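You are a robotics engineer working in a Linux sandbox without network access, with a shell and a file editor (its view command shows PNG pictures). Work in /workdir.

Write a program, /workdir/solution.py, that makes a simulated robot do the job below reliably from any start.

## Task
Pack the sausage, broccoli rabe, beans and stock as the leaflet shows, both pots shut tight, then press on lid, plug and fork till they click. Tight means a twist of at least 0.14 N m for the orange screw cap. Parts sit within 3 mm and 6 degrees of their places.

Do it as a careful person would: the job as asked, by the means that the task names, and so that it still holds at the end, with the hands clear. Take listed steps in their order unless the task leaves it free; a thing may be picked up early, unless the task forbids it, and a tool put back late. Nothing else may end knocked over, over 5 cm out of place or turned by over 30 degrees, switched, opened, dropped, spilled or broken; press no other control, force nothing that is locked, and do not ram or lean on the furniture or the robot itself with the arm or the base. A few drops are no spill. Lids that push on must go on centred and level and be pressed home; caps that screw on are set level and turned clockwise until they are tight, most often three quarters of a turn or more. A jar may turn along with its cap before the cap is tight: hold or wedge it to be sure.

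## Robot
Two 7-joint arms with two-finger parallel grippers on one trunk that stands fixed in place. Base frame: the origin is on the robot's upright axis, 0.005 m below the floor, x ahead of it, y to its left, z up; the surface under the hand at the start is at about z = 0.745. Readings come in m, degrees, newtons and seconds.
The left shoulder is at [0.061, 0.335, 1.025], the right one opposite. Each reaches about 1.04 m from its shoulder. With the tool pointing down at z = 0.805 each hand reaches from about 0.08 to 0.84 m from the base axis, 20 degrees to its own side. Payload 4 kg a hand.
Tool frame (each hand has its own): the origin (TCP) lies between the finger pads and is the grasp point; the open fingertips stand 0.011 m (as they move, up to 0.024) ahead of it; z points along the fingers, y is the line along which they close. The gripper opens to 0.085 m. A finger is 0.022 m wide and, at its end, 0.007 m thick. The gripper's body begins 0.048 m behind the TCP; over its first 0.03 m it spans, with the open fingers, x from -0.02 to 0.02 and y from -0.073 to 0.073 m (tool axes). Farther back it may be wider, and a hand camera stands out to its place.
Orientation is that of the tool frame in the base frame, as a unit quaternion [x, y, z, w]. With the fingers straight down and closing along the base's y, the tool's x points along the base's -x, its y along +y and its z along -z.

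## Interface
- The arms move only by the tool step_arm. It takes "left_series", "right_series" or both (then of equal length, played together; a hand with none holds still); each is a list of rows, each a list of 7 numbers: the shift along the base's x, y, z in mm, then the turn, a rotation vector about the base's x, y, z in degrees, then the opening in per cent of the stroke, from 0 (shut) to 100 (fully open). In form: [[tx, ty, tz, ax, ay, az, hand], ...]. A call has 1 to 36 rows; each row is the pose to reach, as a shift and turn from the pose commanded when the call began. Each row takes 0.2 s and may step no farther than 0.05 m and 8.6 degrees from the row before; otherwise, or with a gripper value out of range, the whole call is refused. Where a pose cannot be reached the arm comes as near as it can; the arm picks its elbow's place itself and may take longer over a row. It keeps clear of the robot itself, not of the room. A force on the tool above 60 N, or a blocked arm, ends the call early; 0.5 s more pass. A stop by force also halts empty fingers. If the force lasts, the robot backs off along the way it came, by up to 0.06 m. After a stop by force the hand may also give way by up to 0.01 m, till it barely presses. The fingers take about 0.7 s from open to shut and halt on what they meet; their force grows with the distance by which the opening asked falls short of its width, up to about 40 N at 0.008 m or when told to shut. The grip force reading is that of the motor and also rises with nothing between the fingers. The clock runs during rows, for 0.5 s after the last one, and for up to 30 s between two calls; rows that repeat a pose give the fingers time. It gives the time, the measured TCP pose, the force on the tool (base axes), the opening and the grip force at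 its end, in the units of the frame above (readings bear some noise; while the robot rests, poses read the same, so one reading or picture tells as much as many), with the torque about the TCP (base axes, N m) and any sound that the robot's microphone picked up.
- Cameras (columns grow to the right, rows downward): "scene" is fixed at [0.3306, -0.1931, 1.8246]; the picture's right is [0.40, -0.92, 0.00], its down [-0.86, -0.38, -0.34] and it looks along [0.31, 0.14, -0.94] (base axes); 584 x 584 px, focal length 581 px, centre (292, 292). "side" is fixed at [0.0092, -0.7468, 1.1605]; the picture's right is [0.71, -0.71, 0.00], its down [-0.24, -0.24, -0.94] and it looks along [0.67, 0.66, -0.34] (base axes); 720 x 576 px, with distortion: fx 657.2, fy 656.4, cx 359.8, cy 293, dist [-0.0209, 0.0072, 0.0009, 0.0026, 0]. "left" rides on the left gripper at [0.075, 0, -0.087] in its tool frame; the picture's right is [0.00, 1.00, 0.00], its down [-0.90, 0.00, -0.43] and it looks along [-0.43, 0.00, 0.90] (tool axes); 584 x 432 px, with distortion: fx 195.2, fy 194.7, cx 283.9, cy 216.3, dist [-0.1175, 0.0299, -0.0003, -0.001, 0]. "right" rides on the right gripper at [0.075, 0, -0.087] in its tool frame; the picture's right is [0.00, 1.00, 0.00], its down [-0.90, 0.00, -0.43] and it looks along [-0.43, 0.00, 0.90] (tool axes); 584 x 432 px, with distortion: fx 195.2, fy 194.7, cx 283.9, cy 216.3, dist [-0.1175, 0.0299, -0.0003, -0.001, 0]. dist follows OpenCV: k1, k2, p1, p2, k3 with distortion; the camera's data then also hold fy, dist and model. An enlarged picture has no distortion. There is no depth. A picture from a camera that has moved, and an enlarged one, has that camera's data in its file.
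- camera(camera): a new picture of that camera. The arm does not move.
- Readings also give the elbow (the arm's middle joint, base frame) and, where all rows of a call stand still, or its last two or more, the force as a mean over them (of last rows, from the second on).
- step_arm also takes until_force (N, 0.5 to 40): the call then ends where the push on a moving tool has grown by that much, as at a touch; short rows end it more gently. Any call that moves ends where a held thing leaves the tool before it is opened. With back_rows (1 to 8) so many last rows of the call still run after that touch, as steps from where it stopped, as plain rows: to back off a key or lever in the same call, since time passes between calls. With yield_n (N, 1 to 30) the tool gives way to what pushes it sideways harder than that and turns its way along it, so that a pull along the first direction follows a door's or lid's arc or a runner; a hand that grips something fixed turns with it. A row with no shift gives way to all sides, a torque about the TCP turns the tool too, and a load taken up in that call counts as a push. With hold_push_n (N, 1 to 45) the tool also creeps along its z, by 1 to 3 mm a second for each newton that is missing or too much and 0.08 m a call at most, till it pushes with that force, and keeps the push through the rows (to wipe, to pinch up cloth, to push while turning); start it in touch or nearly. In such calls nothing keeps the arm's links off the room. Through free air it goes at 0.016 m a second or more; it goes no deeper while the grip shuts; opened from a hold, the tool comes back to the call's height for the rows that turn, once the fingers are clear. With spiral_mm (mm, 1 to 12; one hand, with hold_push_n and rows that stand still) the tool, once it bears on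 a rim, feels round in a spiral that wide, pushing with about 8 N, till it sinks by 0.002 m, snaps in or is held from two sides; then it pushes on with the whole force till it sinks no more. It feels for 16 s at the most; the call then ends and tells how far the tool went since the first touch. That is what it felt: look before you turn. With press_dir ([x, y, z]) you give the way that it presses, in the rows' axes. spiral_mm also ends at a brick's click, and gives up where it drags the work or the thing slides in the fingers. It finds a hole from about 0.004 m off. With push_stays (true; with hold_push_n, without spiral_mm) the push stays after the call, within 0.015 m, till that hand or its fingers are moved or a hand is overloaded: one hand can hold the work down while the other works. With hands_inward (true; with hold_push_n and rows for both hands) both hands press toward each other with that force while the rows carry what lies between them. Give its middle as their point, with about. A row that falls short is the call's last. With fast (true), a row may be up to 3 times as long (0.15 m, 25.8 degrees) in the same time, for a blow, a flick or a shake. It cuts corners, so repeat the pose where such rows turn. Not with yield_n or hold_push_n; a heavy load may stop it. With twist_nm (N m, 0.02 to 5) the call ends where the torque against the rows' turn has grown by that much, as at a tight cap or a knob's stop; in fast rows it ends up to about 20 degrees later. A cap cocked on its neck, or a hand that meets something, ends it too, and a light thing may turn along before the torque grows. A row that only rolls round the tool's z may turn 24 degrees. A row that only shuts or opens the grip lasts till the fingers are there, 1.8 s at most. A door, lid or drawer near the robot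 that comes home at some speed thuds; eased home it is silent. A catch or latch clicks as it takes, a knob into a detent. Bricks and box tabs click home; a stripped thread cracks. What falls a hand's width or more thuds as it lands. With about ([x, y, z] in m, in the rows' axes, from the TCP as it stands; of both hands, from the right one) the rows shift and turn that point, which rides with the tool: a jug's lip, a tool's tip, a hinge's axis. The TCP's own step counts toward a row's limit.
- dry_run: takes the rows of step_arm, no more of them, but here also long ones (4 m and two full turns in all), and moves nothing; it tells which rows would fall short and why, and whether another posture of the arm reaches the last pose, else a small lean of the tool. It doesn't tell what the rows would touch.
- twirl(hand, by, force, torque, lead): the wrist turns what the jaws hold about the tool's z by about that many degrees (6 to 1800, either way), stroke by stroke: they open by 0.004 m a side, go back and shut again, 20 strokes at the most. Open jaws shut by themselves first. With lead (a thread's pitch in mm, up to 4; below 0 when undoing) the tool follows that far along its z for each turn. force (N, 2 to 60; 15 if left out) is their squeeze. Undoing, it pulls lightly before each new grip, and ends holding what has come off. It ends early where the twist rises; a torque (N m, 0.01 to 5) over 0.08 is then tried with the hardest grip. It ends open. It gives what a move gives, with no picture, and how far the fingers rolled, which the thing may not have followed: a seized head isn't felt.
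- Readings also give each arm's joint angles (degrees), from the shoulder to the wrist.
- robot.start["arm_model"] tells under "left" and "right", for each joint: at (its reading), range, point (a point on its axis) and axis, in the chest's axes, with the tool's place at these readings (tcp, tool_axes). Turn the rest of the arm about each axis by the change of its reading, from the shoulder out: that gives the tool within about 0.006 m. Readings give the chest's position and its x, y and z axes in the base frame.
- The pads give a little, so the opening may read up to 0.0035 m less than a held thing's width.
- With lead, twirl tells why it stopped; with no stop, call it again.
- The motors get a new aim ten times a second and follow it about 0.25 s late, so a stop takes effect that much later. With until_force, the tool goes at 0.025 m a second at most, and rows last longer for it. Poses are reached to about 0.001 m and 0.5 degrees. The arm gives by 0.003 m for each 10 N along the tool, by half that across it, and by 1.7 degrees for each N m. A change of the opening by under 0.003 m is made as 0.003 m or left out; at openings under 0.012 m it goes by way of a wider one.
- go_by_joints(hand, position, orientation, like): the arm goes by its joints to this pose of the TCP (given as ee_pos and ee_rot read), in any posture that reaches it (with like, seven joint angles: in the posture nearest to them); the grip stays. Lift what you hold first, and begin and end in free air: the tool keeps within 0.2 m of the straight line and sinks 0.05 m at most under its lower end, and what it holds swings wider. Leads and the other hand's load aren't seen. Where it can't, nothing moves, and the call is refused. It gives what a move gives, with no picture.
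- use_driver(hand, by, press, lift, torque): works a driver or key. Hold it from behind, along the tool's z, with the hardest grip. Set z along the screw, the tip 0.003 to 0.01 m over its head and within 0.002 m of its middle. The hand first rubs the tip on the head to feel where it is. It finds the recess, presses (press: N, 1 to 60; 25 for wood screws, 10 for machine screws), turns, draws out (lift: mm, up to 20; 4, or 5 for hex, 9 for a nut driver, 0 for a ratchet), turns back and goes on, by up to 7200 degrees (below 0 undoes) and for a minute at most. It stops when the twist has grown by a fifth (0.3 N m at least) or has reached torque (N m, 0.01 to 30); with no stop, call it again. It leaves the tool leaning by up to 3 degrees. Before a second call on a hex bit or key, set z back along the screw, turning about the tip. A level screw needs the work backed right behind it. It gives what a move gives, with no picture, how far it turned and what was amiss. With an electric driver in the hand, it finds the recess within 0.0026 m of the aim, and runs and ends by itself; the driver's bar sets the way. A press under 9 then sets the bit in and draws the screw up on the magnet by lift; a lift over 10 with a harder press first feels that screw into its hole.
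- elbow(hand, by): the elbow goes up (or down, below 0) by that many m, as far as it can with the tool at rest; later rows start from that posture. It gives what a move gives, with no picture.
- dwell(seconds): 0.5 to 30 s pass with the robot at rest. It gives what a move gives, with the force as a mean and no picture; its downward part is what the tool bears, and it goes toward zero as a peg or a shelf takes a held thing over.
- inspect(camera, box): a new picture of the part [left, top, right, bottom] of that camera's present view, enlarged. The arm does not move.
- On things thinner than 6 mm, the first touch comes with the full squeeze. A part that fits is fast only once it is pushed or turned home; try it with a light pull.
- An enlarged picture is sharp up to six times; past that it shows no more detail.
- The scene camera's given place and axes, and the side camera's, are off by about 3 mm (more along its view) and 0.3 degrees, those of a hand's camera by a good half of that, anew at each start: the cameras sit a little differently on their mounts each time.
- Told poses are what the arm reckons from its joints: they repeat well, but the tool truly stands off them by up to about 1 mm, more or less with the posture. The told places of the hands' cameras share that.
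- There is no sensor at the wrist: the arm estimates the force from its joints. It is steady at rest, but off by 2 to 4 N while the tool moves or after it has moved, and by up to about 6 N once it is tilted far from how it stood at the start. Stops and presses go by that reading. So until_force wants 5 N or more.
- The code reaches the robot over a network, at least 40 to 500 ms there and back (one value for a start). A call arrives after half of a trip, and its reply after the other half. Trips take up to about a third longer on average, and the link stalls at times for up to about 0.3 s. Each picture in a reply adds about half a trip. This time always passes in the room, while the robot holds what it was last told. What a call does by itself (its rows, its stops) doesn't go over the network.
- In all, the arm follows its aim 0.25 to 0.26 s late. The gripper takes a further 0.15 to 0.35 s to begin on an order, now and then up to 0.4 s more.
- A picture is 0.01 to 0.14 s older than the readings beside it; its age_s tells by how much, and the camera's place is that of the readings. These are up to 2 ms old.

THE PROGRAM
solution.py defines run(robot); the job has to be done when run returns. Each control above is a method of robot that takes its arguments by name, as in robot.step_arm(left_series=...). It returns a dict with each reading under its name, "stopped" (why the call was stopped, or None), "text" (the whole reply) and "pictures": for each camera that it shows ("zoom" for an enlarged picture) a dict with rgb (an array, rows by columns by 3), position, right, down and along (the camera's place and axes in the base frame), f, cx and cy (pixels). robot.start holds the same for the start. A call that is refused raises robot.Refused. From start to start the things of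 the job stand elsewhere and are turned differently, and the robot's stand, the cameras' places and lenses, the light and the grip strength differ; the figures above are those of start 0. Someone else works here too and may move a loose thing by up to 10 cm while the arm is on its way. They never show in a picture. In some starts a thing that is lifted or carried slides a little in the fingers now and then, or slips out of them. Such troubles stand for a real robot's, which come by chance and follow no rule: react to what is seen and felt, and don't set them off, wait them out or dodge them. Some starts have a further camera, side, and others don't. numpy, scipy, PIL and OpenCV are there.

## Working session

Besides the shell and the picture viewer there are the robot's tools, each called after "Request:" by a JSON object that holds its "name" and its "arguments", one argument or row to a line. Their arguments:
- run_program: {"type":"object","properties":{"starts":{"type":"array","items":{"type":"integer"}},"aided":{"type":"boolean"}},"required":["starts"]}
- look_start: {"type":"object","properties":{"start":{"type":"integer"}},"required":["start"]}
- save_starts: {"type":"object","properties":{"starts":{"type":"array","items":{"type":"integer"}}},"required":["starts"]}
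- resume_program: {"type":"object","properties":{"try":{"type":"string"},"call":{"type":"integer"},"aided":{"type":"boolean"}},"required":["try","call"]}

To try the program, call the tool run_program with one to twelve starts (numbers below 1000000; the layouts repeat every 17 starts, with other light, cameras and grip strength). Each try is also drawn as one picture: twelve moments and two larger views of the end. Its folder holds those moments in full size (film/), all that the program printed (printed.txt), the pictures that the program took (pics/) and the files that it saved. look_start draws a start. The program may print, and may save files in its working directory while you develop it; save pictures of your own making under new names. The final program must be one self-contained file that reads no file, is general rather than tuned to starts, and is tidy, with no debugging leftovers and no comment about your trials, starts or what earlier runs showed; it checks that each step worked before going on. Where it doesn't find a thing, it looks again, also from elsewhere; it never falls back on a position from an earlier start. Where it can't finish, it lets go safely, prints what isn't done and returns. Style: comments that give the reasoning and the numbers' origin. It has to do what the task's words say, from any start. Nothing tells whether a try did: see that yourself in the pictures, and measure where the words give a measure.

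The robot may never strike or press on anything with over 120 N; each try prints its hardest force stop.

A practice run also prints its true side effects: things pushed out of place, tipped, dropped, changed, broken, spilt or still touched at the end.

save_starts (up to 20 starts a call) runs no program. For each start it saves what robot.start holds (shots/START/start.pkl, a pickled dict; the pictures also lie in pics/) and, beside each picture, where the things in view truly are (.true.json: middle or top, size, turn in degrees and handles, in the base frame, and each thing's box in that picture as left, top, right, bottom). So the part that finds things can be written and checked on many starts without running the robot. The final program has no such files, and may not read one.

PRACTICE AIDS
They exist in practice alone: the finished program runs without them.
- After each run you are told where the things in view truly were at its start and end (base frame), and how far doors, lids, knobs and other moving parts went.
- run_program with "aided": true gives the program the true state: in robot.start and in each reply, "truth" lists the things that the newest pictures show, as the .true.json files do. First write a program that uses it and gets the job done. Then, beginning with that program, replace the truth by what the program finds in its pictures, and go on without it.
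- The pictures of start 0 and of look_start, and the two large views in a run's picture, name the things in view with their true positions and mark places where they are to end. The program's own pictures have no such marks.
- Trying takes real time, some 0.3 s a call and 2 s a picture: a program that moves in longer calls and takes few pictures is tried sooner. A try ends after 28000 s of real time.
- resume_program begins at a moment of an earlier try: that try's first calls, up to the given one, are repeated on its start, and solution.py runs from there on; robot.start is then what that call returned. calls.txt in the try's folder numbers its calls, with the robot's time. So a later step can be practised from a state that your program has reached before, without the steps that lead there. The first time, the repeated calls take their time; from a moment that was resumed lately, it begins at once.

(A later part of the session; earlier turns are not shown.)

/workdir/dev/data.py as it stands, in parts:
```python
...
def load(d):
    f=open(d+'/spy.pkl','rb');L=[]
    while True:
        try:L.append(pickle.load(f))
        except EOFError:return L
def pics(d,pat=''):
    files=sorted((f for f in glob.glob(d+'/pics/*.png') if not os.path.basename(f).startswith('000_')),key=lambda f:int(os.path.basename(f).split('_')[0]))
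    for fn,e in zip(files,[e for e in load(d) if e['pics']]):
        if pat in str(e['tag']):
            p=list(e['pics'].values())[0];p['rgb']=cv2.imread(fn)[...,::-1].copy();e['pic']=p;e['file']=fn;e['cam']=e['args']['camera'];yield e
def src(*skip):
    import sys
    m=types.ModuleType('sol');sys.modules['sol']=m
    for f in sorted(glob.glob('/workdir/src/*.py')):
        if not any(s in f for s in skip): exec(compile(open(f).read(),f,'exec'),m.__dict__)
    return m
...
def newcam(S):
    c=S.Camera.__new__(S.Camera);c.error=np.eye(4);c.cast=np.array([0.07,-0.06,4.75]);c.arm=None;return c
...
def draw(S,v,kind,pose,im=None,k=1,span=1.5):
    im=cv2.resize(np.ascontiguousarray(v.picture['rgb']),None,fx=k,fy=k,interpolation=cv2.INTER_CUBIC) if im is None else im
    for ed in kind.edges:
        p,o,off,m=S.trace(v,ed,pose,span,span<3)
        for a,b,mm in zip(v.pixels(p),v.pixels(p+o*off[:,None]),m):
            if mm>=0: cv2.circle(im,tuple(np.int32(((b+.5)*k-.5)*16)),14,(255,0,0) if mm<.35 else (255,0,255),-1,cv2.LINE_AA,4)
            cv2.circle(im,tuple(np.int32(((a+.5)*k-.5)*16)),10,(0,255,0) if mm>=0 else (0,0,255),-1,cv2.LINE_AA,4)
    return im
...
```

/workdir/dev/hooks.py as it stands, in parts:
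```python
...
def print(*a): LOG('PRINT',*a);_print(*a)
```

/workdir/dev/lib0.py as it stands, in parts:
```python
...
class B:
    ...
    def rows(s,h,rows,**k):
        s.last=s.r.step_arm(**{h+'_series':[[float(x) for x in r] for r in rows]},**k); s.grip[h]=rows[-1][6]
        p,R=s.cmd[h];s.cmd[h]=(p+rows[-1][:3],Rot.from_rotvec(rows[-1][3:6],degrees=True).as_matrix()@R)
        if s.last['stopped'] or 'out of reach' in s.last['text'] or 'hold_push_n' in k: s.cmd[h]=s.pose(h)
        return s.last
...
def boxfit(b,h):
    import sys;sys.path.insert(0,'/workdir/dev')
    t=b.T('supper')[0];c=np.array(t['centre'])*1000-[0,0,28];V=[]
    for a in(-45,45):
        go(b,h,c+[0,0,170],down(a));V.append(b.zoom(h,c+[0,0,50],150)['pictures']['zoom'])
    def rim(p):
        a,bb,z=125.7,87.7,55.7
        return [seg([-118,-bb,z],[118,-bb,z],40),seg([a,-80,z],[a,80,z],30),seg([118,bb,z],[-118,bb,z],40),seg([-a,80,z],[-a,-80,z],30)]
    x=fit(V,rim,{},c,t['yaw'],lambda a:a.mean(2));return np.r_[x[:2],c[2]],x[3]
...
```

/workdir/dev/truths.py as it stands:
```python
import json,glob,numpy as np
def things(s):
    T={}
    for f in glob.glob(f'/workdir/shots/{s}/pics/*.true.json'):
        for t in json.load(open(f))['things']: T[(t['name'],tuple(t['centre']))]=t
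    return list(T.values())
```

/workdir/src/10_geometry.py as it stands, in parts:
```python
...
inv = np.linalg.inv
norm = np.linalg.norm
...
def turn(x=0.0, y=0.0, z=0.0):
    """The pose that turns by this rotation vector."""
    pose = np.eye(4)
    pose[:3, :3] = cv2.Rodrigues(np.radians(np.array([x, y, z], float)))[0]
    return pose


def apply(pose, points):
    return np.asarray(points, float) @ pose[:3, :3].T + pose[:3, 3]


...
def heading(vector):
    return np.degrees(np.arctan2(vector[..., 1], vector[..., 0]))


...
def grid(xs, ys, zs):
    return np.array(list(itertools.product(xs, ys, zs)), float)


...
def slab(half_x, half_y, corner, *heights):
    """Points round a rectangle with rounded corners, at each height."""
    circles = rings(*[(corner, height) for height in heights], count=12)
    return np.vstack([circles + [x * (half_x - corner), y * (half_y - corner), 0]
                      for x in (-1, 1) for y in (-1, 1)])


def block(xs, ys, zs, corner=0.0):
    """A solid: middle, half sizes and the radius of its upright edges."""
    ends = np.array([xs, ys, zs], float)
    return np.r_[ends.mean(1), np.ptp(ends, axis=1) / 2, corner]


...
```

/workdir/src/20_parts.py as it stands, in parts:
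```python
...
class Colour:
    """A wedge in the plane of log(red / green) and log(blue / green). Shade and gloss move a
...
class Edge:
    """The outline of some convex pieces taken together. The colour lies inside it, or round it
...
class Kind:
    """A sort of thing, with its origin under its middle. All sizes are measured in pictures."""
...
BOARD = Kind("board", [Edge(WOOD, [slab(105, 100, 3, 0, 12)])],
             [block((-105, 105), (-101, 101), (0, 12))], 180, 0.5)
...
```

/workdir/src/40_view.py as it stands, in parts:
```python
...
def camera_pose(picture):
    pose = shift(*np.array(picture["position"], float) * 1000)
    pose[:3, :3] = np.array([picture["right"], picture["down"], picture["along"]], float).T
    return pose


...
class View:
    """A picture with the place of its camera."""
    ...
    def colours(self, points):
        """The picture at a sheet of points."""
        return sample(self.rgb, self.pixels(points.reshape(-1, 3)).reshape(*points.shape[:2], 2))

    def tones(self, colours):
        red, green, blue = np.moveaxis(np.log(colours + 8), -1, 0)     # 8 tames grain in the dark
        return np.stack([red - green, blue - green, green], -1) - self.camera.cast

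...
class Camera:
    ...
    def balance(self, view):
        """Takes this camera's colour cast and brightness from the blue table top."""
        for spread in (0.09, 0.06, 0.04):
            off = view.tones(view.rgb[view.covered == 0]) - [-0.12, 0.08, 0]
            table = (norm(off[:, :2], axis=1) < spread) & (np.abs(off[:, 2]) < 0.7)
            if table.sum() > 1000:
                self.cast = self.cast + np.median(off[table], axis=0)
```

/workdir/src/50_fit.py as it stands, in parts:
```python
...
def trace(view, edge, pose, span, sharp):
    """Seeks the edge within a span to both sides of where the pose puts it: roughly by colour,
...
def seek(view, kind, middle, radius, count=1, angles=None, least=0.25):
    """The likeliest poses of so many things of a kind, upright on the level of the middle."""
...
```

View /workdir/runs/019_start2/film.png

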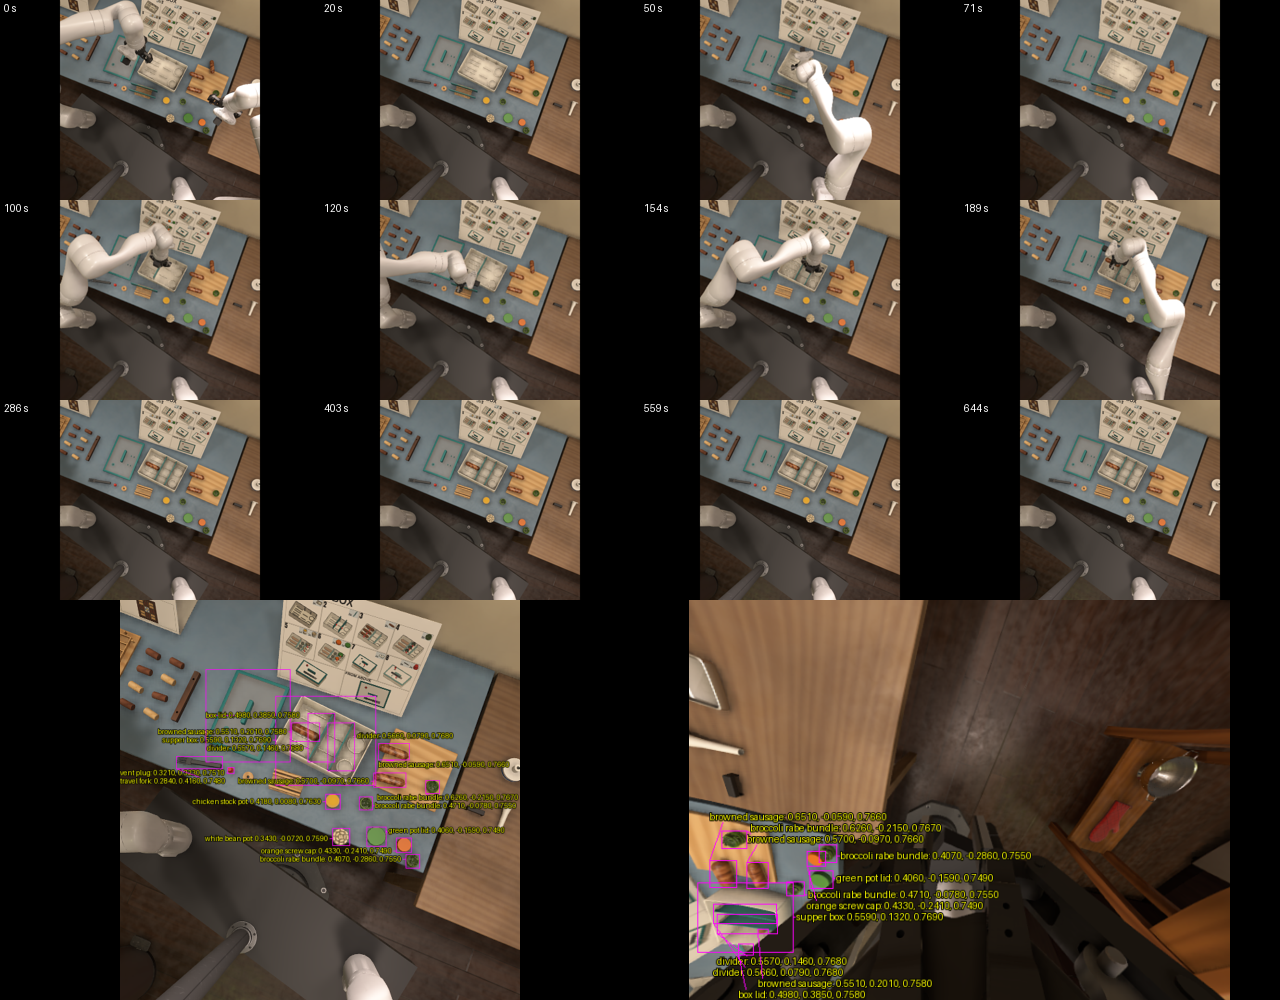

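```bash
cd /workdir && cat dev/plan.py dev/data.py; OMP_NUM_THREADS=1 timeout 300 python dev/plan.py 2 | cut -c1-200; grep -m1 "survey ->" runs/019_start2/log.txt | sed 's/ yaw [-0-9]* tilt [0-9/]*//g'
```

```text
from near import *
from truths import things
import time,types
np.set_printoptions(precision=0)
def setup(s):
    st=pickle.load(open(f'shots/{s}/start.pkl','rb'));rb=types.SimpleNamespace(start=st);arms=[S.Arm(rb,x) for x in('left','right')]
    c=newcam(S);p=st['pictures']['scene'];v=S.View(c,p,S.camera_pose(p),[]);c.balance(v);b=S.Bench();b.overview=v
    for t in things(s):
        if t['name'] in NAMES:
            P=tpose(S,t)
            if t['tilt']>50 and 'plug' in t['name']: P=S.shift(*np.array(t['centre'])*1000)@S.turn(z=t['yaw'])@S.turn(y=99)@S.shift(z=-10)
            b.things.append(S.Thing(getattr(S,NAMES[t['name']]),P))
    B=b.box.pose;b.level=B[2,3];o=B[:3,1]*np.sign(B[0,1]);h=int(S.heading(o));v.cover(S.BOX,B)
    for P in S.seek(v,S.LEAFLET,B[:3,3]+170*o,200,1,range(h-42,h+43,6)): b.things.append(S.Thing(S.LEAFLET,P))
    for P in S.seek(v,S.BOARD,[600,0,b.level],750): b.things.append(S.Thing(S.BOARD,P))
    D=b.all(S.DIVIDER)
    if D: P=D[0].pose.copy();P[:3,3]=np.mean([d.pose[:3,3] for d in D],0)-[0,0,5];b.things.append(S.Thing(S.RACK,P))
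    for t in b.things: v.cover(t.kind,t.pose)
    return b,arms
if __name__=='__main__':
  for s in map(int,sys.argv[1:]):
    b,arms=setup(s);t0=time.time();line=f'{s}:'
    for i,step in enumerate(S.STEPS):
        if i and (P:=b.handier(arms)) is not None: line+=' [%.0f->%.0f %s]'%(b.effort(arms,b.box.pose),b.effort(arms,P),S.between(b.box.pose,P)[[0,1,5]]);b.box.pose=P
        for _ in range(9):
            todo=[p for p in step if p not in b.packed]
            if not todo: break
            if not any(b.all(p.kind) for p in todo): b.packed+=todo;line+=' ?';break
            t,p,pl=b.choose(arms,todo);line+=' '+t.kind.name[:3]
            if not p: line+=':FAIL';b.things.remove(t);b.packed.append(pl)
            elif pl: line+=':%s%.0f'%(p.arm.side[0],p.cost);b.things.remove(t);b.packed.append(pl)
            else: line+=':%s%.0f>'%(p.arm.side[0],p.cost);t.pose=p.leave if S.tilt(p.leave)>50 else S.levelled(p.leave)
    print(line,'%.0fs'%(time.time()-t0),flush=True)
import pickle,glob,cv2,numpy as np,os,types
def load(d):
    f=open(d+'/spy.pkl','rb');L=[]
    while True:
        try:L.append(pickle.load(f))
        except EOFError:return L
def pics(d,pat=''):
    files=sorted((f for f in glob.glob(d+'/pics/*.png') if not os.path.basename(f).startswith('000_')),key=lambda f:int(os.path.basename(f).split('_')[0]))
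    for fn,e in zip(files,[e for e in load(d) if e['pics']]):
        if pat in str(e['tag']):
            p=list(e['pics'].values())[0];p['rgb']=cv2.imread(fn)[...,::-1].copy();e['pic']=p;e['file']=fn;e['cam']=e['args']['camera'];yield e
def src(*skip):
    import sys
    m=types.ModuleType('sol');sys.modules['sol']=m
    for f in sorted(glob.glob('/workdir/src/*.py')):
        if not any(s in f for s in skip): exec(compile(open(f).read(),f,'exec'),m.__dict__)
    return m
def tool(S,e,side=None):
    r=e['reading'];side=side or e['cam'];T=S.shift(*np.array(r[side+'_ee_pos'])*1000);T[:3,:3]=S.Rotation.from_quat(r[side+'_ee_rot']).as_matrix();return T,r[side+'_finger_gap']*1000
def view(S,e,cam=None):
    cam=cam or types.SimpleNamespace(offset=np.zeros(3),table_colour=None)
    if e['cam']=='scene': return S.View(cam,e['pic'],S.shift(*cam.offset)@S.camera_pose(e['pic']),[])
    T,g=tool(S,e);return S.View(cam,e['pic'],S.shift(*T[:3,:3]@cam.offset)@S.camera_pose(e['pic']),[S.apply(T,p) for p in S.hand_pieces(g)])
NAMES={'supper box':'BOX','divider':'DIVIDER','browned sausage':'SAUSAGE','broccoli rabe bundle':'BUNDLE','white bean pot':'BEANS','chicken stock pot':'STOCK','green pot lid':'POT_LID','orange screw cap':'CAP','box lid':'LID','vent plug':'PLUG','travel fork':'FORK'}
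def tpose(S,t):
    return S.shift(*np.array(t['centre'])*1000-[0,0,t['size'][2]*500])@S.turn(z=t['yaw']+90*(t['name']=='divider'))
def newcam(S):
    c=S.Camera.__new__(S.Camera);c.error=np.eye(4);c.cast=np.array([0.07,-0.06,4.75]);c.arm=None;return c
def view(S,e,cam=None):
    cam=cam or newcam(S)
    if e['cam']=='scene': return S.View(cam,e['pic'],cam.error@S.camera_pose(e['pic']),[])
    T,g=tool(S,e);return S.View(cam,e['pic'],T@cam.error@S.inv(T)@S.camera_pose(e['pic']),[S.apply(T,p) for p in S.hand_pieces(g)])
def draw(S,v,kind,pose,im=None,k=1,span=1.5):
    im=cv2.resize(np.ascontiguousarray(v.picture['rgb']),None,fx=k,fy=k,interpolation=cv2.INTER_CUBIC) if im is None else im
    for ed in kind.edges:
        p,o,off,m=S.trace(v,ed,pose,span,span<3)
        for a,b,mm in zip(v.pixels(p),v.pixels(p+o*off[:,None]),m):
            if mm>=0: cv2.circle(im,tuple(np.int32(((b+.5)*k-.5)*16)),14,(255,0,0) if mm<.35 else (255,0,255),-1,cv2.LINE_AA,4)
            cv2.circle(im,tuple(np.int32(((a+.5)*k-.5)*16)),10,(0,255,0) if mm>=0 else (0,0,255),-1,cv2.LINE_AA,4)
    return im
def calibrated(S,d,verbose=False,gapidx=2):
    L=list(pics(d));C={}
    for name in('scene','left','right'):
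        c=C[name]=newcam(S);E=[e for e in L if e['cam']==name];c.balance(view(S,E[0],c))
        if name=='scene':continue
        eb=[e for e in E if e['tag']=='wide supper box'][0];B=tpose(S,[t for t in eb['truth'] if t['name']=='supper box'][0])
        ef=[e for e in E if e['tag']=='finger'][gapidx];T,g=tool(S,ef);Tb,_=tool(S,eb)
        pads=S.Kind('pads',[S.Edge(S.Colour(300,(-1,1),(-9,-.1),2),[S.apply(S.shift(z=S.tip_ahead(g)+PAD[2]-15)@S.turn(x=90),S.slab(11,15,PAD[0],s*(g/2+PAD[1]),s*(g/2+7.5))) for s in(1,-1)])],[])
        for it in range(2):
            v=view(S,ef,c);v.covered[:]=0;P,sup=S.fit([v],pads,T,[5,5,5,.01,.01,.2],8)
            c.error=S.inv(P)@T@c.error;c.im=draw(S,v,pads,P,k=1.6)
            v=view(S,eb,c);Q,sb=S.fit([v],S.BOX,B,[9,9,9,.3,.3,5],8)
            if it==0: c.error=S.inv(Tb)@S.moved(Tb,np.r_[0,0,0,-S.lean(Q[:3,2])])@c.error
        c.err=Tb[:3,:3].T@S.between(B,Q)[:3];c.yaw=S.between(B,Q)[5]
        if verbose: print(d[-3:],name,'g %.2f'%g,S.between(np.eye(4),c.error).round(2),round(sup,2),'box',S.between(B,Q).round(2),round(sb,2))
    return L,C
PAD=[3.5,0,-0.2]
def mapimg(S,b,extra=(),k=.5):
    im=np.full((int(950*k),int(1500*k),3),255,np.uint8);f=lambda p:np.int32(np.c_[(750-p[:,1])*k,(1100-p[:,0])*k])
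    for y in(330,-330): cv2.polylines(im,[f(S.rings((715,0),at=(60,y),count=200))],True,(150,150,255))
    for t in list(b.others(None))+list(extra):
        cv2.polylines(im,[cv2.convexHull(f(S.apply(t.pose,t.kind.shell)))],True,(255,0,0) if t in extra else (0,0,0));cv2.putText(im,t.kind.name[:3],tuple(f(t.pose[None,:3,3])[0]-[10,-3]),0,.35,(0,120,0))
        if t.kind.period==360: cv2.line(im,*map(tuple,f(S.apply(t.pose,[[0,0,0],[60,0,0]]))),(255,0,255))
    return im
2: div:l1 div:l1 sau:l5 sau:l7 sau:r11 bro:l1 bro:r1 bro:r3 sto:l0 bea:l1 gre:l1 ora:r1 box:l1 plu:l0 for:l5 6s
   60   survey -> ('box', '[0.6, 0.1, 1.1]') ('leaflet', '') ('box lid', '[1.1, -0.7, 0.3]') ('rack', '') ('divider', '[2.1, 1.7, 0.5]') ('divider', '[1.9, 0.8, 0.5]') ('green lid', '[4.4, 3.6, 0.0]') ('orange cap', '[2.7, -1.3, 0.0]') ('plug', '[1.3, -0.9, 0.4]') ('broccoli rabe', '[-0.3, 2.6, 0.5]') ('broccoli rabe', '[2.7, 3.6, 0.5]') ('broccoli rabe', '[4.5, 2.0, -11.5]') ('sausage', '[5.7, 1.8, -12.0]') ('sausage', '[5.1, 1.8, -12.0]') ('sausage', '[0.1, -0.8, -8.0]') ('stock pot', '[2.3, 0.8, 0.5]') ('bean pot', '[3.7, 0.6, 0.5]') ('fork', '[1.3, -1.3, 0.0]') ('board', '') ('wooden ring', '')
```

```bash
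cd /workdir && grep -v "^ *[0-9]* *fit \|survey\|elbow\|let_go\|line_up" runs/019_start7/log.txt | sed -n 15,80p | cut -c1-150
```

```text
  133 pick ===== sausage left cost 15.38 [-45.4, 696.1, 771.5, 7.8, -11.6, -55.9] [-16.3, 637.1, 778.3, -0.0, 0.0, -79.7]
  154   lower -> True [0.2, 0.1, -0.1, 0.1, -0.3, 0.1] F [-0.6, -2.0, 1.1] gap 48.0
  155   lower -> True [0.5, -0.9, 0.1, 0.2, -0.2, 0.3] F [0.0, -1.1, 0.0] gap 48.0
  158   pick -> gap 24.8 F 7.8 cost 8.8 [-45.2, 694.0, 782.5, 4.3, -5.5, -55.9] drop 3.0
  168   lower -> True [0.2, -1.1, 0.3, -0.1, -0.0, 0.1] F [0.3, 0.6, 0.9] gap 24.4
  172   misplacement -> 0.89
  172   misplacement -> 1.06
  172 PRINT Setback: the sausage sits off its place
  172 recover
  182 pick ===== sausage left cost 12.42 [-16.4, 638.7, 775.4, -0.0, -0.0, -79.6] [-16.2, 636.3, 778.6, -0.0, 0.0, -79.5]
  212   lower -> True [-0.4, 0.6, -0.4, 0.1, -0.1, -0.1] F [0.4, -0.4, 0.2] gap 48.0
  214   lower -> True [1.2, -0.1, 0.5, 0.1, -0.1, 0.4] F [-2.0, -1.6, 0.6] gap 48.0
  216   pick -> gap 24.8 F 10.5 cost 12.28 [-16.4, 638.7, 774.5, -0.0, -0.0, -79.4] drop 3.0
  223   lower -> True [0.1, 0.1, -0.1, -0.1, -0.2, 0.1] F [-0.8, -0.5, 0.0] gap 24.8
  227   misplacement -> 0.26
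  227 pick ===== sausage right cost 20.71 [19.0, 624.7, 773.0, -14.2, -9.6, -1.0] [41.5, 749.2, 782.1, 6.7, -7.4, 42.4]
  255   lower -> True [0.3, 0.4, -0.2, -0.1, -0.0, -0.0] F [0.4, -2.2, 0.7] gap 48.0
  256   lower -> True [-0.1, 0.1, 0.3, 0.1, -0.2, -0.3] F [0.7, -1.3, 1.1] gap 48.4
  259   pick -> gap 24.0 F 6.7 cost 10.08 [19.0, 612.6, 785.4, -0.3, -8.2, -2.2] drop 5.0
  270   lower -> True [0.4, 0.1, -1.2, 0.3, -0.0, -0.0] F [0.5, -0.6, 1.8] gap 24.0
  274   misplacement -> 0.21
  274 pick ===== sausage right cost 26.89 [7.9, 675.0, 773.7, 32.6, 3.5, 69.6] [35.2, 813.7, 783.6, 18.4, -24.6, 50.6]
  292   lower -> True [-0.2, -0.3, -0.5, 0.6, 0.2, -0.0] F [-0.1, -0.8, 0.8] gap 48.4
  293   lower -> True [0.4, 0.6, 0.1, 0.1, -0.3, 0.1] F [0.8, -0.5, 0.4] gap 48.4
  296   pick -> gap 24.0 F 6.6 cost 15.41 [8.7, 669.9, 786.2, 19.4, -5.9, 73.0] drop 5.09
  306   lower -> True [0.3, 0.9, -0.6, 0.2, -0.1, 0.1] F [1.0, -1.9, -0.6] gap 24.0
  309   misplacement -> 0.48
  309 pick ===== broccoli rabe left cost 2.77 [-63.3, 681.1, 778.9, 0.0, 0.0, 3.5] [-25.2, 609.6, 783.3, -0.0, 0.0, -25.8]
  339   lower -> True [-0.3, -0.4, 0.4, 0.3, -0.2, -0.1] F [-1.1, -1.1, -0.1] gap 62.4
  341   lower -> True [0.6, 0.3, 0.2, -0.2, -0.3, 0.3] F [-0.9, -1.7, 1.2] gap 62.0
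  343   pick -> gap 37.2 F 7.2 cost 2.84 [-63.3, 683.8, 778.6, -0.0, 0.0, 3.9] drop 0.0
  353   lower -> True [1.2, 0.0, 0.5, 0.4, -0.6, -0.0] F [-0.6, -0.7, -0.3] gap 37.2
  357   misplacement -> 0.22
  357 pick ===== broccoli rabe right cost 4.91 [5.5, 727.6, 780.4, -0.9, -10.0, -5.2] [33.0, 718.6, 783.7, 3.6, -9.3, 21.0]
  380   lower -> True [-0.4, -0.1, 0.4, 0.1, 0.1, 0.2] F [0.4, -0.8, 1.7] gap 62.4
  382   lower -> True [0.8, -0.1, -0.1, -0.0, 0.1, 0.2] F [-0.4, -0.6, 1.8] gap 62.4
  385   pick -> gap 36.8 F 5.7 cost 4.95 [5.4, 728.7, 779.5, -0.9, -10.0, -5.3] drop 0.0
  394   lower -> True [-0.4, 0.9, -0.3, 0.4, -0.4, 0.2] F [-0.6, -0.3, 0.4] gap 36.8
  398   misplacement -> 0.29
  398 pick ===== broccoli rabe right cost 13.04 [9.1, 602.9, 780.4, 1.1, -9.9, 6.1] [30.8, 760.9, 787.2, -3.3, -12.3, 23.9]
  411   lower -> True [-0.3, 0.7, -0.7, 0.2, -0.5, 0.3] F [1.3, -0.4, 2.2] gap 62.0
  413   lower -> True [0.1, 0.3, 0.6, 0.1, -0.1, -0.2] F [0.0, -0.3, 1.1] gap 62.0
  415   pick -> gap 38.4 F 10.0 cost 12.21 [9.5, 597.8, 780.4, 1.0, -10.0, 5.6] drop 2.7
  425   lower -> True [0.1, -0.5, -0.4, 0.1, -0.1, -0.1] F [0.3, -0.8, 1.0] gap 38.4
  429   misplacement -> 2.5
  429   misplacement -> 2.46
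  429 PRINT Setback: the broccoli rabe sits off its place
  429 recover
  439 pick ===== broccoli rabe left cost 21.97 [-21.4, 710.3, 785.4, -19.3, -5.3, -74.7] [-22.4, 705.5, 789.9, -8.3, -19.8, -45.0]
  473   lower -> False [-0.5, 0.4, 25.0, 0.1, 0.4, -0.0] F [-0.5, -1.1, 0.2] gap 44.4
  473 PRINT Setback: something is in the way of the fingers at the broccoli rabe
  473 recover
  483 pick ===== broccoli rabe left cost 13.23 [-22.0, 711.3, 783.5, -0.0, -0.0, 75.7] [-22.4, 713.1, 783.3, -0.0, 0.0, -28.6]
  514   lower -> False [0.1, 0.1, 24.3, -0.2, -0.2, -0.0] F [-1.0, -0.8, 2.4] gap 44.4
  514 PRINT Setback: something is in the way of the fingers at the broccoli rabe
  514 recover
  525 pick ===== broccoli rabe left cost 21.85 [-21.4, 710.6, 785.6, -19.3, -5.2, -74.8] [-22.4, 705.5, 789.9, -8.3, -19.8, -45.0]
  545 PRINT Setback: the broccoli rabe needs another plan
  545 recover
  554 PRINT Setback: no grip gets the broccoli rabe to its place
  554 recover
  554 PRINT Setback: no grip gets the broccoli rabe to its place
  554 recover
  554 PRINT Setback: no grip gets the broccoli rabe to its place
  554 recover
  554 PRINT Setback: no grip gets the broccoli rabe to its place
```

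```bash
cd /workdir && awk '$1>=398 && $1<=430' runs/019_start7/log.txt | grep "fit " | cut -c1-150; cat > dev/show.py <<'E'
"""show.py RUN n1 n2 ... : montage of the last fit on pictures numbered n"""
import sys;sys.path.insert(0,'/workdir/dev')
from data import *
S=src();d='runs/'+sys.argv[1];P={e['n']:e for e in pics(d)} if 0 else None
files=sorted((f for f in glob.glob(d+'/pics/*.png') if not os.path.basename(f).startswith('000_')),key=lambda f:int(os.path.basename(f).split('_')[0]))
E=dict((e['n'],(fn,e)) for fn,e in zip(files,[e for e in load(d) if e['pics']]))
f=open(d+'/fits.pkl','rb');F=[]
try:
    while True:F.append(pickle.load(f))
except EOFError:pass
K={k.name:k for k in vars(S).values() if isinstance(k,S.Kind)}
def mkview(n,r=None):
    fn,e=E[n];p=list(e['pics'].values())[0];p['rgb']=cv2.imread(fn)[...,::-1].copy();c=newcam(S)
    r=r or next((r for r in F[::-1] if r['n']==n),None)
    v=S.View(c,p,r['vpose'] if r else S.camera_pose(p),[])
    if r: c.cast=r['cast'];v.covered=np.unpackbits(r['covered'])[:v.covered.size].reshape(v.covered.shape);v.screens=r['screens']
    return v,r
if __name__=='__main__':
    ims=[]
    for a in sys.argv[2:]:
        v,r=mkview(int(a.strip('r')))
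        im=draw(S,v,K[r['kind']],r['pose']) if r and 'r' not in a and r['kind'] in K else v.picture['rgb'].copy()
        im=cv2.resize(im,(int(432*im.shape[1]/im.shape[0]),432));im=np.pad(im,((0,0),(0,584-im.shape[1]),(0,0)));cv2.putText(im,a,(5,20),0,.7,(255,255,0),2);ims.append(im)
    w=2 if len(ims) in(2,4) else min(3,len(ims))
    while len(ims)%w: ims.append(ims[0]*0)
    im=np.vstack([np.hstack(ims[i:i+w]) for i in range(0,len(ims),w)])
    if w==3: im=cv2.resize(im,None,fx=.8,fy=.8,interpolation=cv2.INTER_AREA)
    cv2.imwrite('/tmp/s.png',im[...,::-1])
E
```

```text
  398     fit broccoli rabe #206 1 span 8 sup 1.0 d [0.2, 0.9, -0.1, 0.0, 0.0, 0.2] err [1.8, 1.1, 1.3] yaw 0 tilt 0/0
  407     fit broccoli rabe #209 1 span 16 sup 1.0 d [-0.2, 1.9, 13.7, -6.8, 1.9, 1.2] err [1.0, -0.6, 2.5] yaw -0 tilt 7/0
  407     fit broccoli rabe #209 1 span 8 sup 1.0 d [-0.3, 2.1, 12.0, -5.4, 0.3, 0.3] err [0.5, -0.7, 0.9] yaw -0 tilt 5/0
  407     fit broccoli rabe #209 1 span 8 sup 0.98 d [-5.9, 3.6, 0.0, -0.0, -0.0, -0.0] err [-5.2, -0.5, -11.0] yaw 0 tilt 0/0
  411     fit broccoli rabe #212 1 span 4 sup 0.97 d [-2.0, -0.2, 0.7, -0.0, 0.0, 0.3] err [-7.2, -0.7, -10.3] yaw -0 tilt 0/0
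  411     fit broccoli rabe #212 2 span 4 sup 0.99 d [0.1, 0.3, -0.1, -0.0, -0.0, 0.0] err [-5.1, -0.3, -11.1] yaw -0 tilt 0/0
  420     fit broccoli rabe #217 1 span 4 sup 1.0 d [-0.6, -0.5, 0.8, -0.0, -0.0, 0.0] err [-1.6, -5.8, -9.2] yaw 0 tilt 8/8
  420     fit box #218 1 span 4 sup 0.98 d [0.0, 0.1, 0.1, -0.0, 0.0, 0.0] err [0.6, -0.1, 1.5] yaw 0 tilt 0/0
  429     fit broccoli rabe #224 1 span 8 sup 1.0 d [1.6, 7.3, -0.2, -0.0, 0.0, -0.2] err [1.0, 2.1, 1.3] yaw -0 tilt 0/0
  429     fit box #225 1 span 4 sup 0.99 d [-0.0, -0.1, -0.2, -0.0, 0.0, -0.0] err [0.6, -0.2, 1.3] yaw 0 tilt 0/0
  429     fit broccoli rabe #226 1 span 8 sup 1.0 d [1.5, 7.2, -0.2, -0.0, -0.0, -0.2] err [0.9, 1.9, 1.1] yaw -0 tilt 0/0
```

```bash
cd /workdir && cat > /tmp/b.py <<'E'
import sys;sys.path.insert(0,'dev')
from data import *
from truths import things
S=src();ims=[]
for s in range(17):
    st=pickle.load(open(f'shots/{s}/start.pkl','rb'));p=st['pictures']['scene']
    for d in glob.glob('runs/01[789]_*'):
        if int(d.split('start')[1])%17==s:
            p=next(e['pic'] for e in pics(d) if e['cam']=='scene')
    c=newcam(S);v=S.View(c,p,S.camera_pose(p),[]);c.balance(v)
    T=things(s);lv=[t['centre'][2]*1000-28 for t in T if t['name']=='supper box'][0]
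    P=S.seek(v,S.BOARD,[600,0,lv],750)
    m=np.mean([t['centre'] for t in T if 'saus' in t['name']],0)*1000
    xs,ys=np.meshgrid(m[0]+np.arange(210,-210,-2),m[1]+np.arange(210,-210,-2),indexing='ij')
    im=np.uint8(v.colours(np.stack([xs,ys,xs*0+lv+12],-1))).copy()
    for Q in P:
        q=S.apply(Q,S.BOARD.points);cv2.polylines(im,[cv2.convexHull(np.int32(np.c_[(m[1]+210-q[:,1])/2,(m[0]+210-q[:,0])/2]))],True,(255,0,0))
    cv2.putText(im,str(s),(3,15),0,.5,(255,255,0),2);ims.append(im)
ims.append(im*0)
cv2.imwrite('/tmp/s.png',np.vstack([np.hstack(ims[i:i+6]) for i in(0,6,12)])[...,::-1])
E
OMP_NUM_THREADS=1 python /tmp/b.py
```

```text
(no output)
```

View /tmp/s.png

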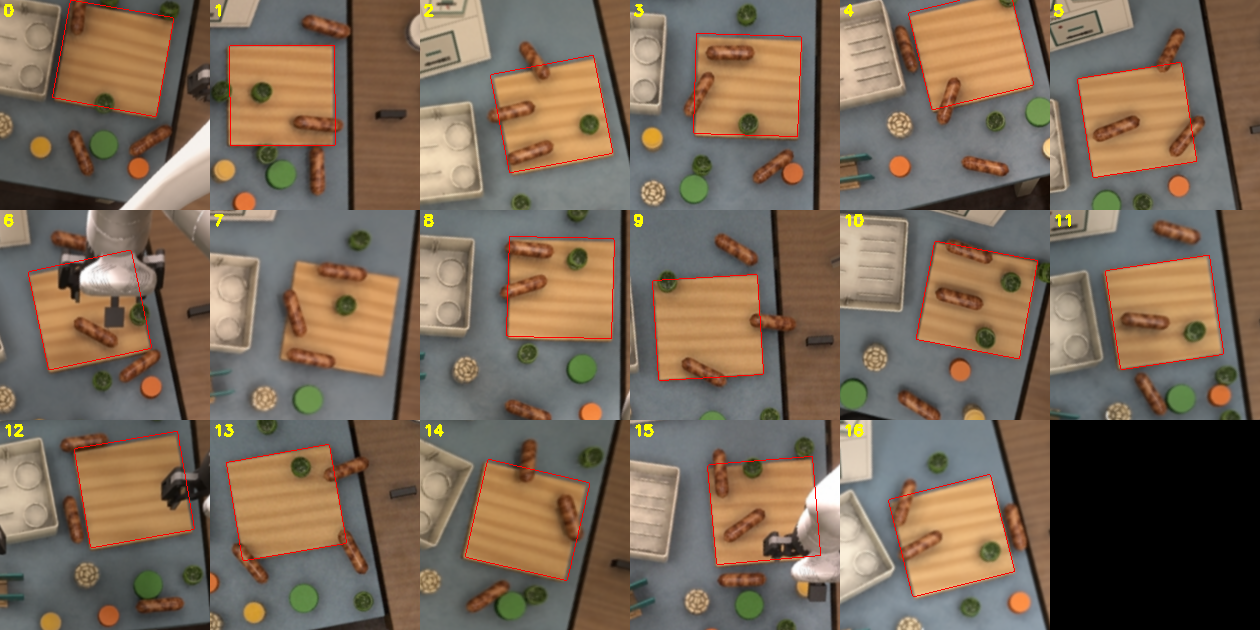

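```bash
cd /workdir && cat > /tmp/b.py <<'E'
import sys;sys.path.insert(0,'dev')
from data import *
from truths import things
S=src();ims=[]
W=S.Colour(303,(0.28,0.85),(-0.45,9))
def K(a,b): return S.Kind("board",[S.Edge(W,[S.slab(a,b,3,0,12)])],[S.block((-a,a),(-b,b),(0,12))],180,0.3)
for s in range(17):
    st=pickle.load(open(f'shots/{s}/start.pkl','rb'));p=st['pictures']['scene']
    for d in glob.glob('runs/01[789]_*'):
        if int(d.split('start')[1])==s:
            p=next(e['pic'] for e in pics(d) if e['cam']=='scene')
    c=newcam(S);v=S.View(c,p,S.camera_pose(p),[]);c.balance(v)
    T=things(s);lv=[t['centre'][2]*1000-28 for t in T if t['name']=='supper box'][0]
    k=K(102,102);P=S.seek(v,k,[600,0,lv],750)
    if not P: print(s,'none');continue
    P=P[0]
    while abs(P[0,0])<.7: P=P@S.turn(z=90)
    t=np.median(v.tones(v.colours(S.apply(P,S.grid(range(-90,91,10),range(-90,91,10),[12]))[None]))[0],0)
    pt,o,off,m=S.trace(v,k.edges[0],P,6,True);l=S.apply(S.inv(P),pt)
    print(s,'hue %.0f str %.2f light %.2f'%(S.heading(t)%360,S.norm(t[:2]),t[2]),[round(102+np.median(off[(abs(l[:,i])>100)&(m>.3)&(l[:,i]>0)])/2+np.median(off[(abs(l[:,i])>100)&(m>.3)&(l[:,i]<0)])/2,1) for i in(0,1)])
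E
OMP_NUM_THREADS=1 python /tmp/b.py
```

```text
0 hue 303 str 0.44 light 0.29 [np.float64(99.2), np.float64(103.4)]
1 hue 301 str 0.42 light 0.18 [np.float64(99.1), np.float64(100.8)]
2 hue 302 str 0.43 light 0.21 [np.float64(101.5), np.float64(102.7)]
3 hue 303 str 0.45 light 0.21 [np.float64(nan), np.float64(103.2)]
4 hue 301 str 0.45 light 0.27 [np.float64(103.4), np.float64(103.6)]
5 hue 303 str 0.43 light 0.24 [np.float64(102.2), np.float64(103.4)]
6 hue 302 str 0.41 light 0.17 [np.float64(100.6), np.float64(103.0)]
7 hue 302 str 0.43 light 0.20 [np.float64(101.6), np.float64(102.3)]
8 hue 302 str 0.43 light 0.25 [np.float64(103.6), np.float64(102.4)]
9 hue 302 str 0.44 light 0.17 [np.float64(102.8), np.float64(103.3)]
10 hue 303 str 0.42 light 0.12 [np.float64(102.1), np.float64(101.9)]
11 hue 303 str 0.43 light 0.31 [np.float64(99.1), np.float64(102.2)]
12 hue 301 str 0.44 light 0.24 [np.float64(102.7), np.float64(102.5)]
13 hue 302 str 0.43 light 0.17 [np.float64(102.1), np.float64(101.8)]
14 hue 301 str 0.44 light 0.24 [np.float64(100.4), np.float64(101.3)]
15 hue 302 str 0.41 light 0.15 [np.float64(100.9), np.float64(103.1)]
16 hue 302 str 0.44 light 0.23 [np.float64(101.0), np.float64(102.3)]
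numpy/_core/fromnumeric.py:3860: RuntimeWarning: Mean of empty slice.
  return _methods._mean(a, axis=axis, dtype=dtype,
numpy/_core/_methods.py:144: RuntimeWarning: invalid value encountered in scalar divide
  ret = ret.dtype.type(ret / rcount)
```

```bash
cd /workdir && awk '$1>=140 && $1<=172' runs/019_start7/log.txt | grep "fit " | cut -c1-150; for r in 2 7; do grep -B1 misplacement runs/019_start$r/log.txt | grep fit | cut -c1-140; done
```

```text
  148     fit sausage #68 1 span 16 sup 0.96 d [-1.8, 3.9, 10.6, 0.4, -0.1, 0.2] err [-0.4, -0.6, -0.9] yaw -0 tilt 0/0
  148     fit sausage #68 1 span 8 sup 0.97 d [-1.5, 4.5, 9.3, 2.1, -0.4, 0.5] err [-0.2, -0.4, -2.3] yaw 0 tilt 2/0
  154     fit sausage #73 1 span 4 sup 0.99 d [-0.1, -0.0, 1.1, -1.6, 0.3, -0.3] err [-0.2, -0.0, -1.2] yaw -0 tilt 0/0
  154     fit sausage #73 2 span 4 sup 0.98 d [-0.2, -0.4, 1.2, -1.6, 0.3, -0.2] err [-0.3, -0.4, -1.1] yaw -0 tilt 0/0
  163     fit sausage #78 1 span 4 sup 1.0 d [0.2, 0.8, -0.3, -0.9, 0.1, -0.0] err [-0.5, 0.3, -0.9] yaw 0 tilt 1/6
  163     fit box #79 1 span 4 sup 1.0 d [-0.7, 0.1, 0.4, 0.0, -0.0, 0.2] err [-0.4, -1.5, 0.6] yaw 0 tilt 0/0
  172     fit sausage #85 1 span 8 sup 1.0 d [2.1, -1.6, -0.2, -0.0, 0.0, -0.3] err [-0.3, -0.5, -1.2] yaw -0 tilt 0/33
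  172     fit box #86 1 span 4 sup 1.0 d [0.4, 1.1, -0.1, 0.0, 0.0, 0.0] err [-0.1, -0.4, 0.5] yaw 0 tilt 0/0
  172     fit sausage #87 1 span 8 sup 1.0 d [1.8, -2.6, -0.2, -0.0, 0.0, -0.3] err [-0.3, -0.4, -1.2] yaw -0 tilt 0/33
  111     fit divider #46 1 span 8 sup 0.96 d [0.4, -0.0, -0.0, 0.0, -0.0, 0.1] err [1.7, 0.2, -0.1] yaw -0 tilt 0/0
  147     fit divider #65 1 span 8 sup 0.97 d [0.9, -1.0, -0.0, 0.0, -0.0, 0.1] err [0.2, -0.1, -0.3] yaw -0 tilt 0/0
  203     fit sausage #90 1 span 8 sup 0.97 d [0.0, 0.3, 0.0, 0.0, 0.0, 0.4] err [-0.9, 1.1, 0.7] yaw -0 tilt 0/0
  101     fit divider #45 1 span 8 sup 0.96 d [1.5, -0.1, -0.0, -0.0, -0.0, -0.1] err [0.8, -0.7, 0.2] yaw 0 tilt 0/0
  133     fit divider #65 1 span 8 sup 0.96 d [0.9, -0.5, 0.0, 0.0, -0.0, 0.4] err [-0.2, -0.2, 0.2] yaw 0 tilt 0/0
  172     fit sausage #85 1 span 8 sup 1.0 d [2.1, -1.6, -0.2, -0.0, 0.0, -0.3] err [-0.3, -0.5, -1.2] yaw -0 tilt 0/33
  172     fit sausage #87 1 span 8 sup 1.0 d [1.8, -2.6, -0.2, -0.0, 0.0, -0.3] err [-0.3, -0.4, -1.2] yaw -0 tilt 0/33
  227     fit sausage #116 1 span 8 sup 0.97 d [-0.1, -0.8, -0.0, -0.0, 0.0, 0.0] err [-0.7, -0.7, -0.1] yaw 0 tilt 0/45
  274     fit sausage #140 1 span 8 sup 0.92 d [0.5, 0.4, 0.2, -0.0, 0.0, 0.2] err [0.4, 0.2, 1.1] yaw 0 tilt 0/0
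  309     fit sausage #160 1 span 8 sup 0.97 d [1.4, 0.4, -0.0, -0.0, 0.0, -0.4] err [0.5, 0.4, 0.9] yaw -0 tilt 0/8
  357     fit broccoli rabe #183 1 span 8 sup 1.0 d [0.5, 0.4, -0.1, 0.0, 0.0, -0.3] err [0.0, -0.6, 0.1] yaw 0 tilt 0/0
  398     fit broccoli rabe #206 1 span 8 sup 1.0 d [0.2, 0.9, -0.1, 0.0, 0.0, 0.2] err [1.8, 1.1, 1.3] yaw 0 tilt 0/0
  429     fit broccoli rabe #224 1 span 8 sup 1.0 d [1.6, 7.3, -0.2, -0.0, 0.0, -0.2] err [1.0, 2.1, 1.3] yaw -0 tilt 0/0
  429     fit broccoli rabe #226 1 span 8 sup 1.0 d [1.5, 7.2, -0.2, -0.0, -0.0, -0.2] err [0.9, 1.9, 1.1] yaw -0 tilt 0/0
```

```bash
cd /workdir && python - <<'E'
import sys;sys.path.insert(0,'dev')
from data import *
L=load('runs/019_start7')
for e in L[75:86]+L[133:140]:
    if e['name']=='step_arm':
        r=e['reading'];side='left' if 'left_series' in e['args'] else 'right';rows=e['args'][side+'_series']
        print(e['n'],len(rows),np.round(rows[-1],1),round(r['time_s'],1),np.round(np.array(r[side+'_ee_pos'])*1000,1),r[side+'_finger_gap'])
print(L[80]['text'])
E
python dev/show.py 019_start7 78 79 85 86
```

```text
76 1 [ 0.   0.   0.   0.   0.   0.  25.9] 158.5 [ 549.8 -162.9  782.4] 0.0248
77 20 [122.1 313.2  57.6   0.5   7.    5.1  25.9] 163.1 [671.6 151.1 840.1] 0.0248
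80 1 [-0.9 -1.5  0.   0.9 -0.1  0.  25.9] 164.2 [671.3 149.7 840.5] 0.0244
81 16 [ -0.    0.  -60.6  -0.    0.   -0.   25.9] 168.0 [670.6 148.8 779.8] 0.0244
82 1 [ 0.   0.   0.3  0.  -0.   0.  25.9] 168.8 [670.7 148.9 780.1] 0.0244
83 3 [ 0.   0.   0.   0.  -0.   0.  34.1] 170.4 [670.8 148.9 780.2] 0.0292
84 6 [ 0.   0.  60.   0.  -0.   0.  34.1] 172.2 [671.1 149.2 840.2] 0.0288
135 1 [ 1.2  0.7  0.   0.5 -0.3  0.  25.9] 266.7 [620.7 155.2 842. ] 0.024
136 15 [  0.    0.  -55.8   0.   -0.   -0.   25.9] 270.3 [621.  155.8 785.2] 0.024
137 1 [ 0.   0.   0.   0.   0.  -0.  25.9] 271.1 [621.1 155.8 785.5] 0.024
138 3 [ 0.   0.   0.   0.   0.  -0.  34.1] 272.5 [621.1 155.9 785.6] 0.0296
139 6 [ 0.   0.  60.   0.   0.  -0.  34.1] 274.3 [620.4 155.  846.7] 0.0296
time_s: 168.0
left_ee_pos: [0.6706, 0.1488, 0.7798]
left_ee_rot: [-0.672, 0.741, 0.004, 0.005]
left_wrist_force: [0.3, 0.6, 0.9]
left_moment: [0.03, 0.1, 0.15]
left_finger_gap: 0.0244
left_gripper_force: 7.6
left_joint angles: [14.4, 59.6, -5.7, 59.1, 6.4, 61.7, 75.3]
left_elbow: [0.413, 0.2452, 1.2381]
right_ee_pos: [0.25, -0.6501, 0.9993]
right_ee_rot: [0.867, -0.499, 0.002, 0.0]
right_wrist_force: [0.5, -1.0, 0.2]
right_moment: [0.2, -0.04, -0.04]
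right_finger_gap: 0.0604
right_gripper_force: 0.0
right_joint angles: [-43.4, 11.5, 19.5, 103.0, -4.3, 66.0, 4.6]
right_elbow: [0.1192, -0.3928, 1.4372]
left joints allow a turn about the tool's z of: [120.0, -280.0]
chest position: [0.0, -0.0001, 1.0248]
chest axes: [[1.0, 0.0, 0.0], [0.0, 1.0, 0.0], [0.0, 0.0, 1.0]]
```

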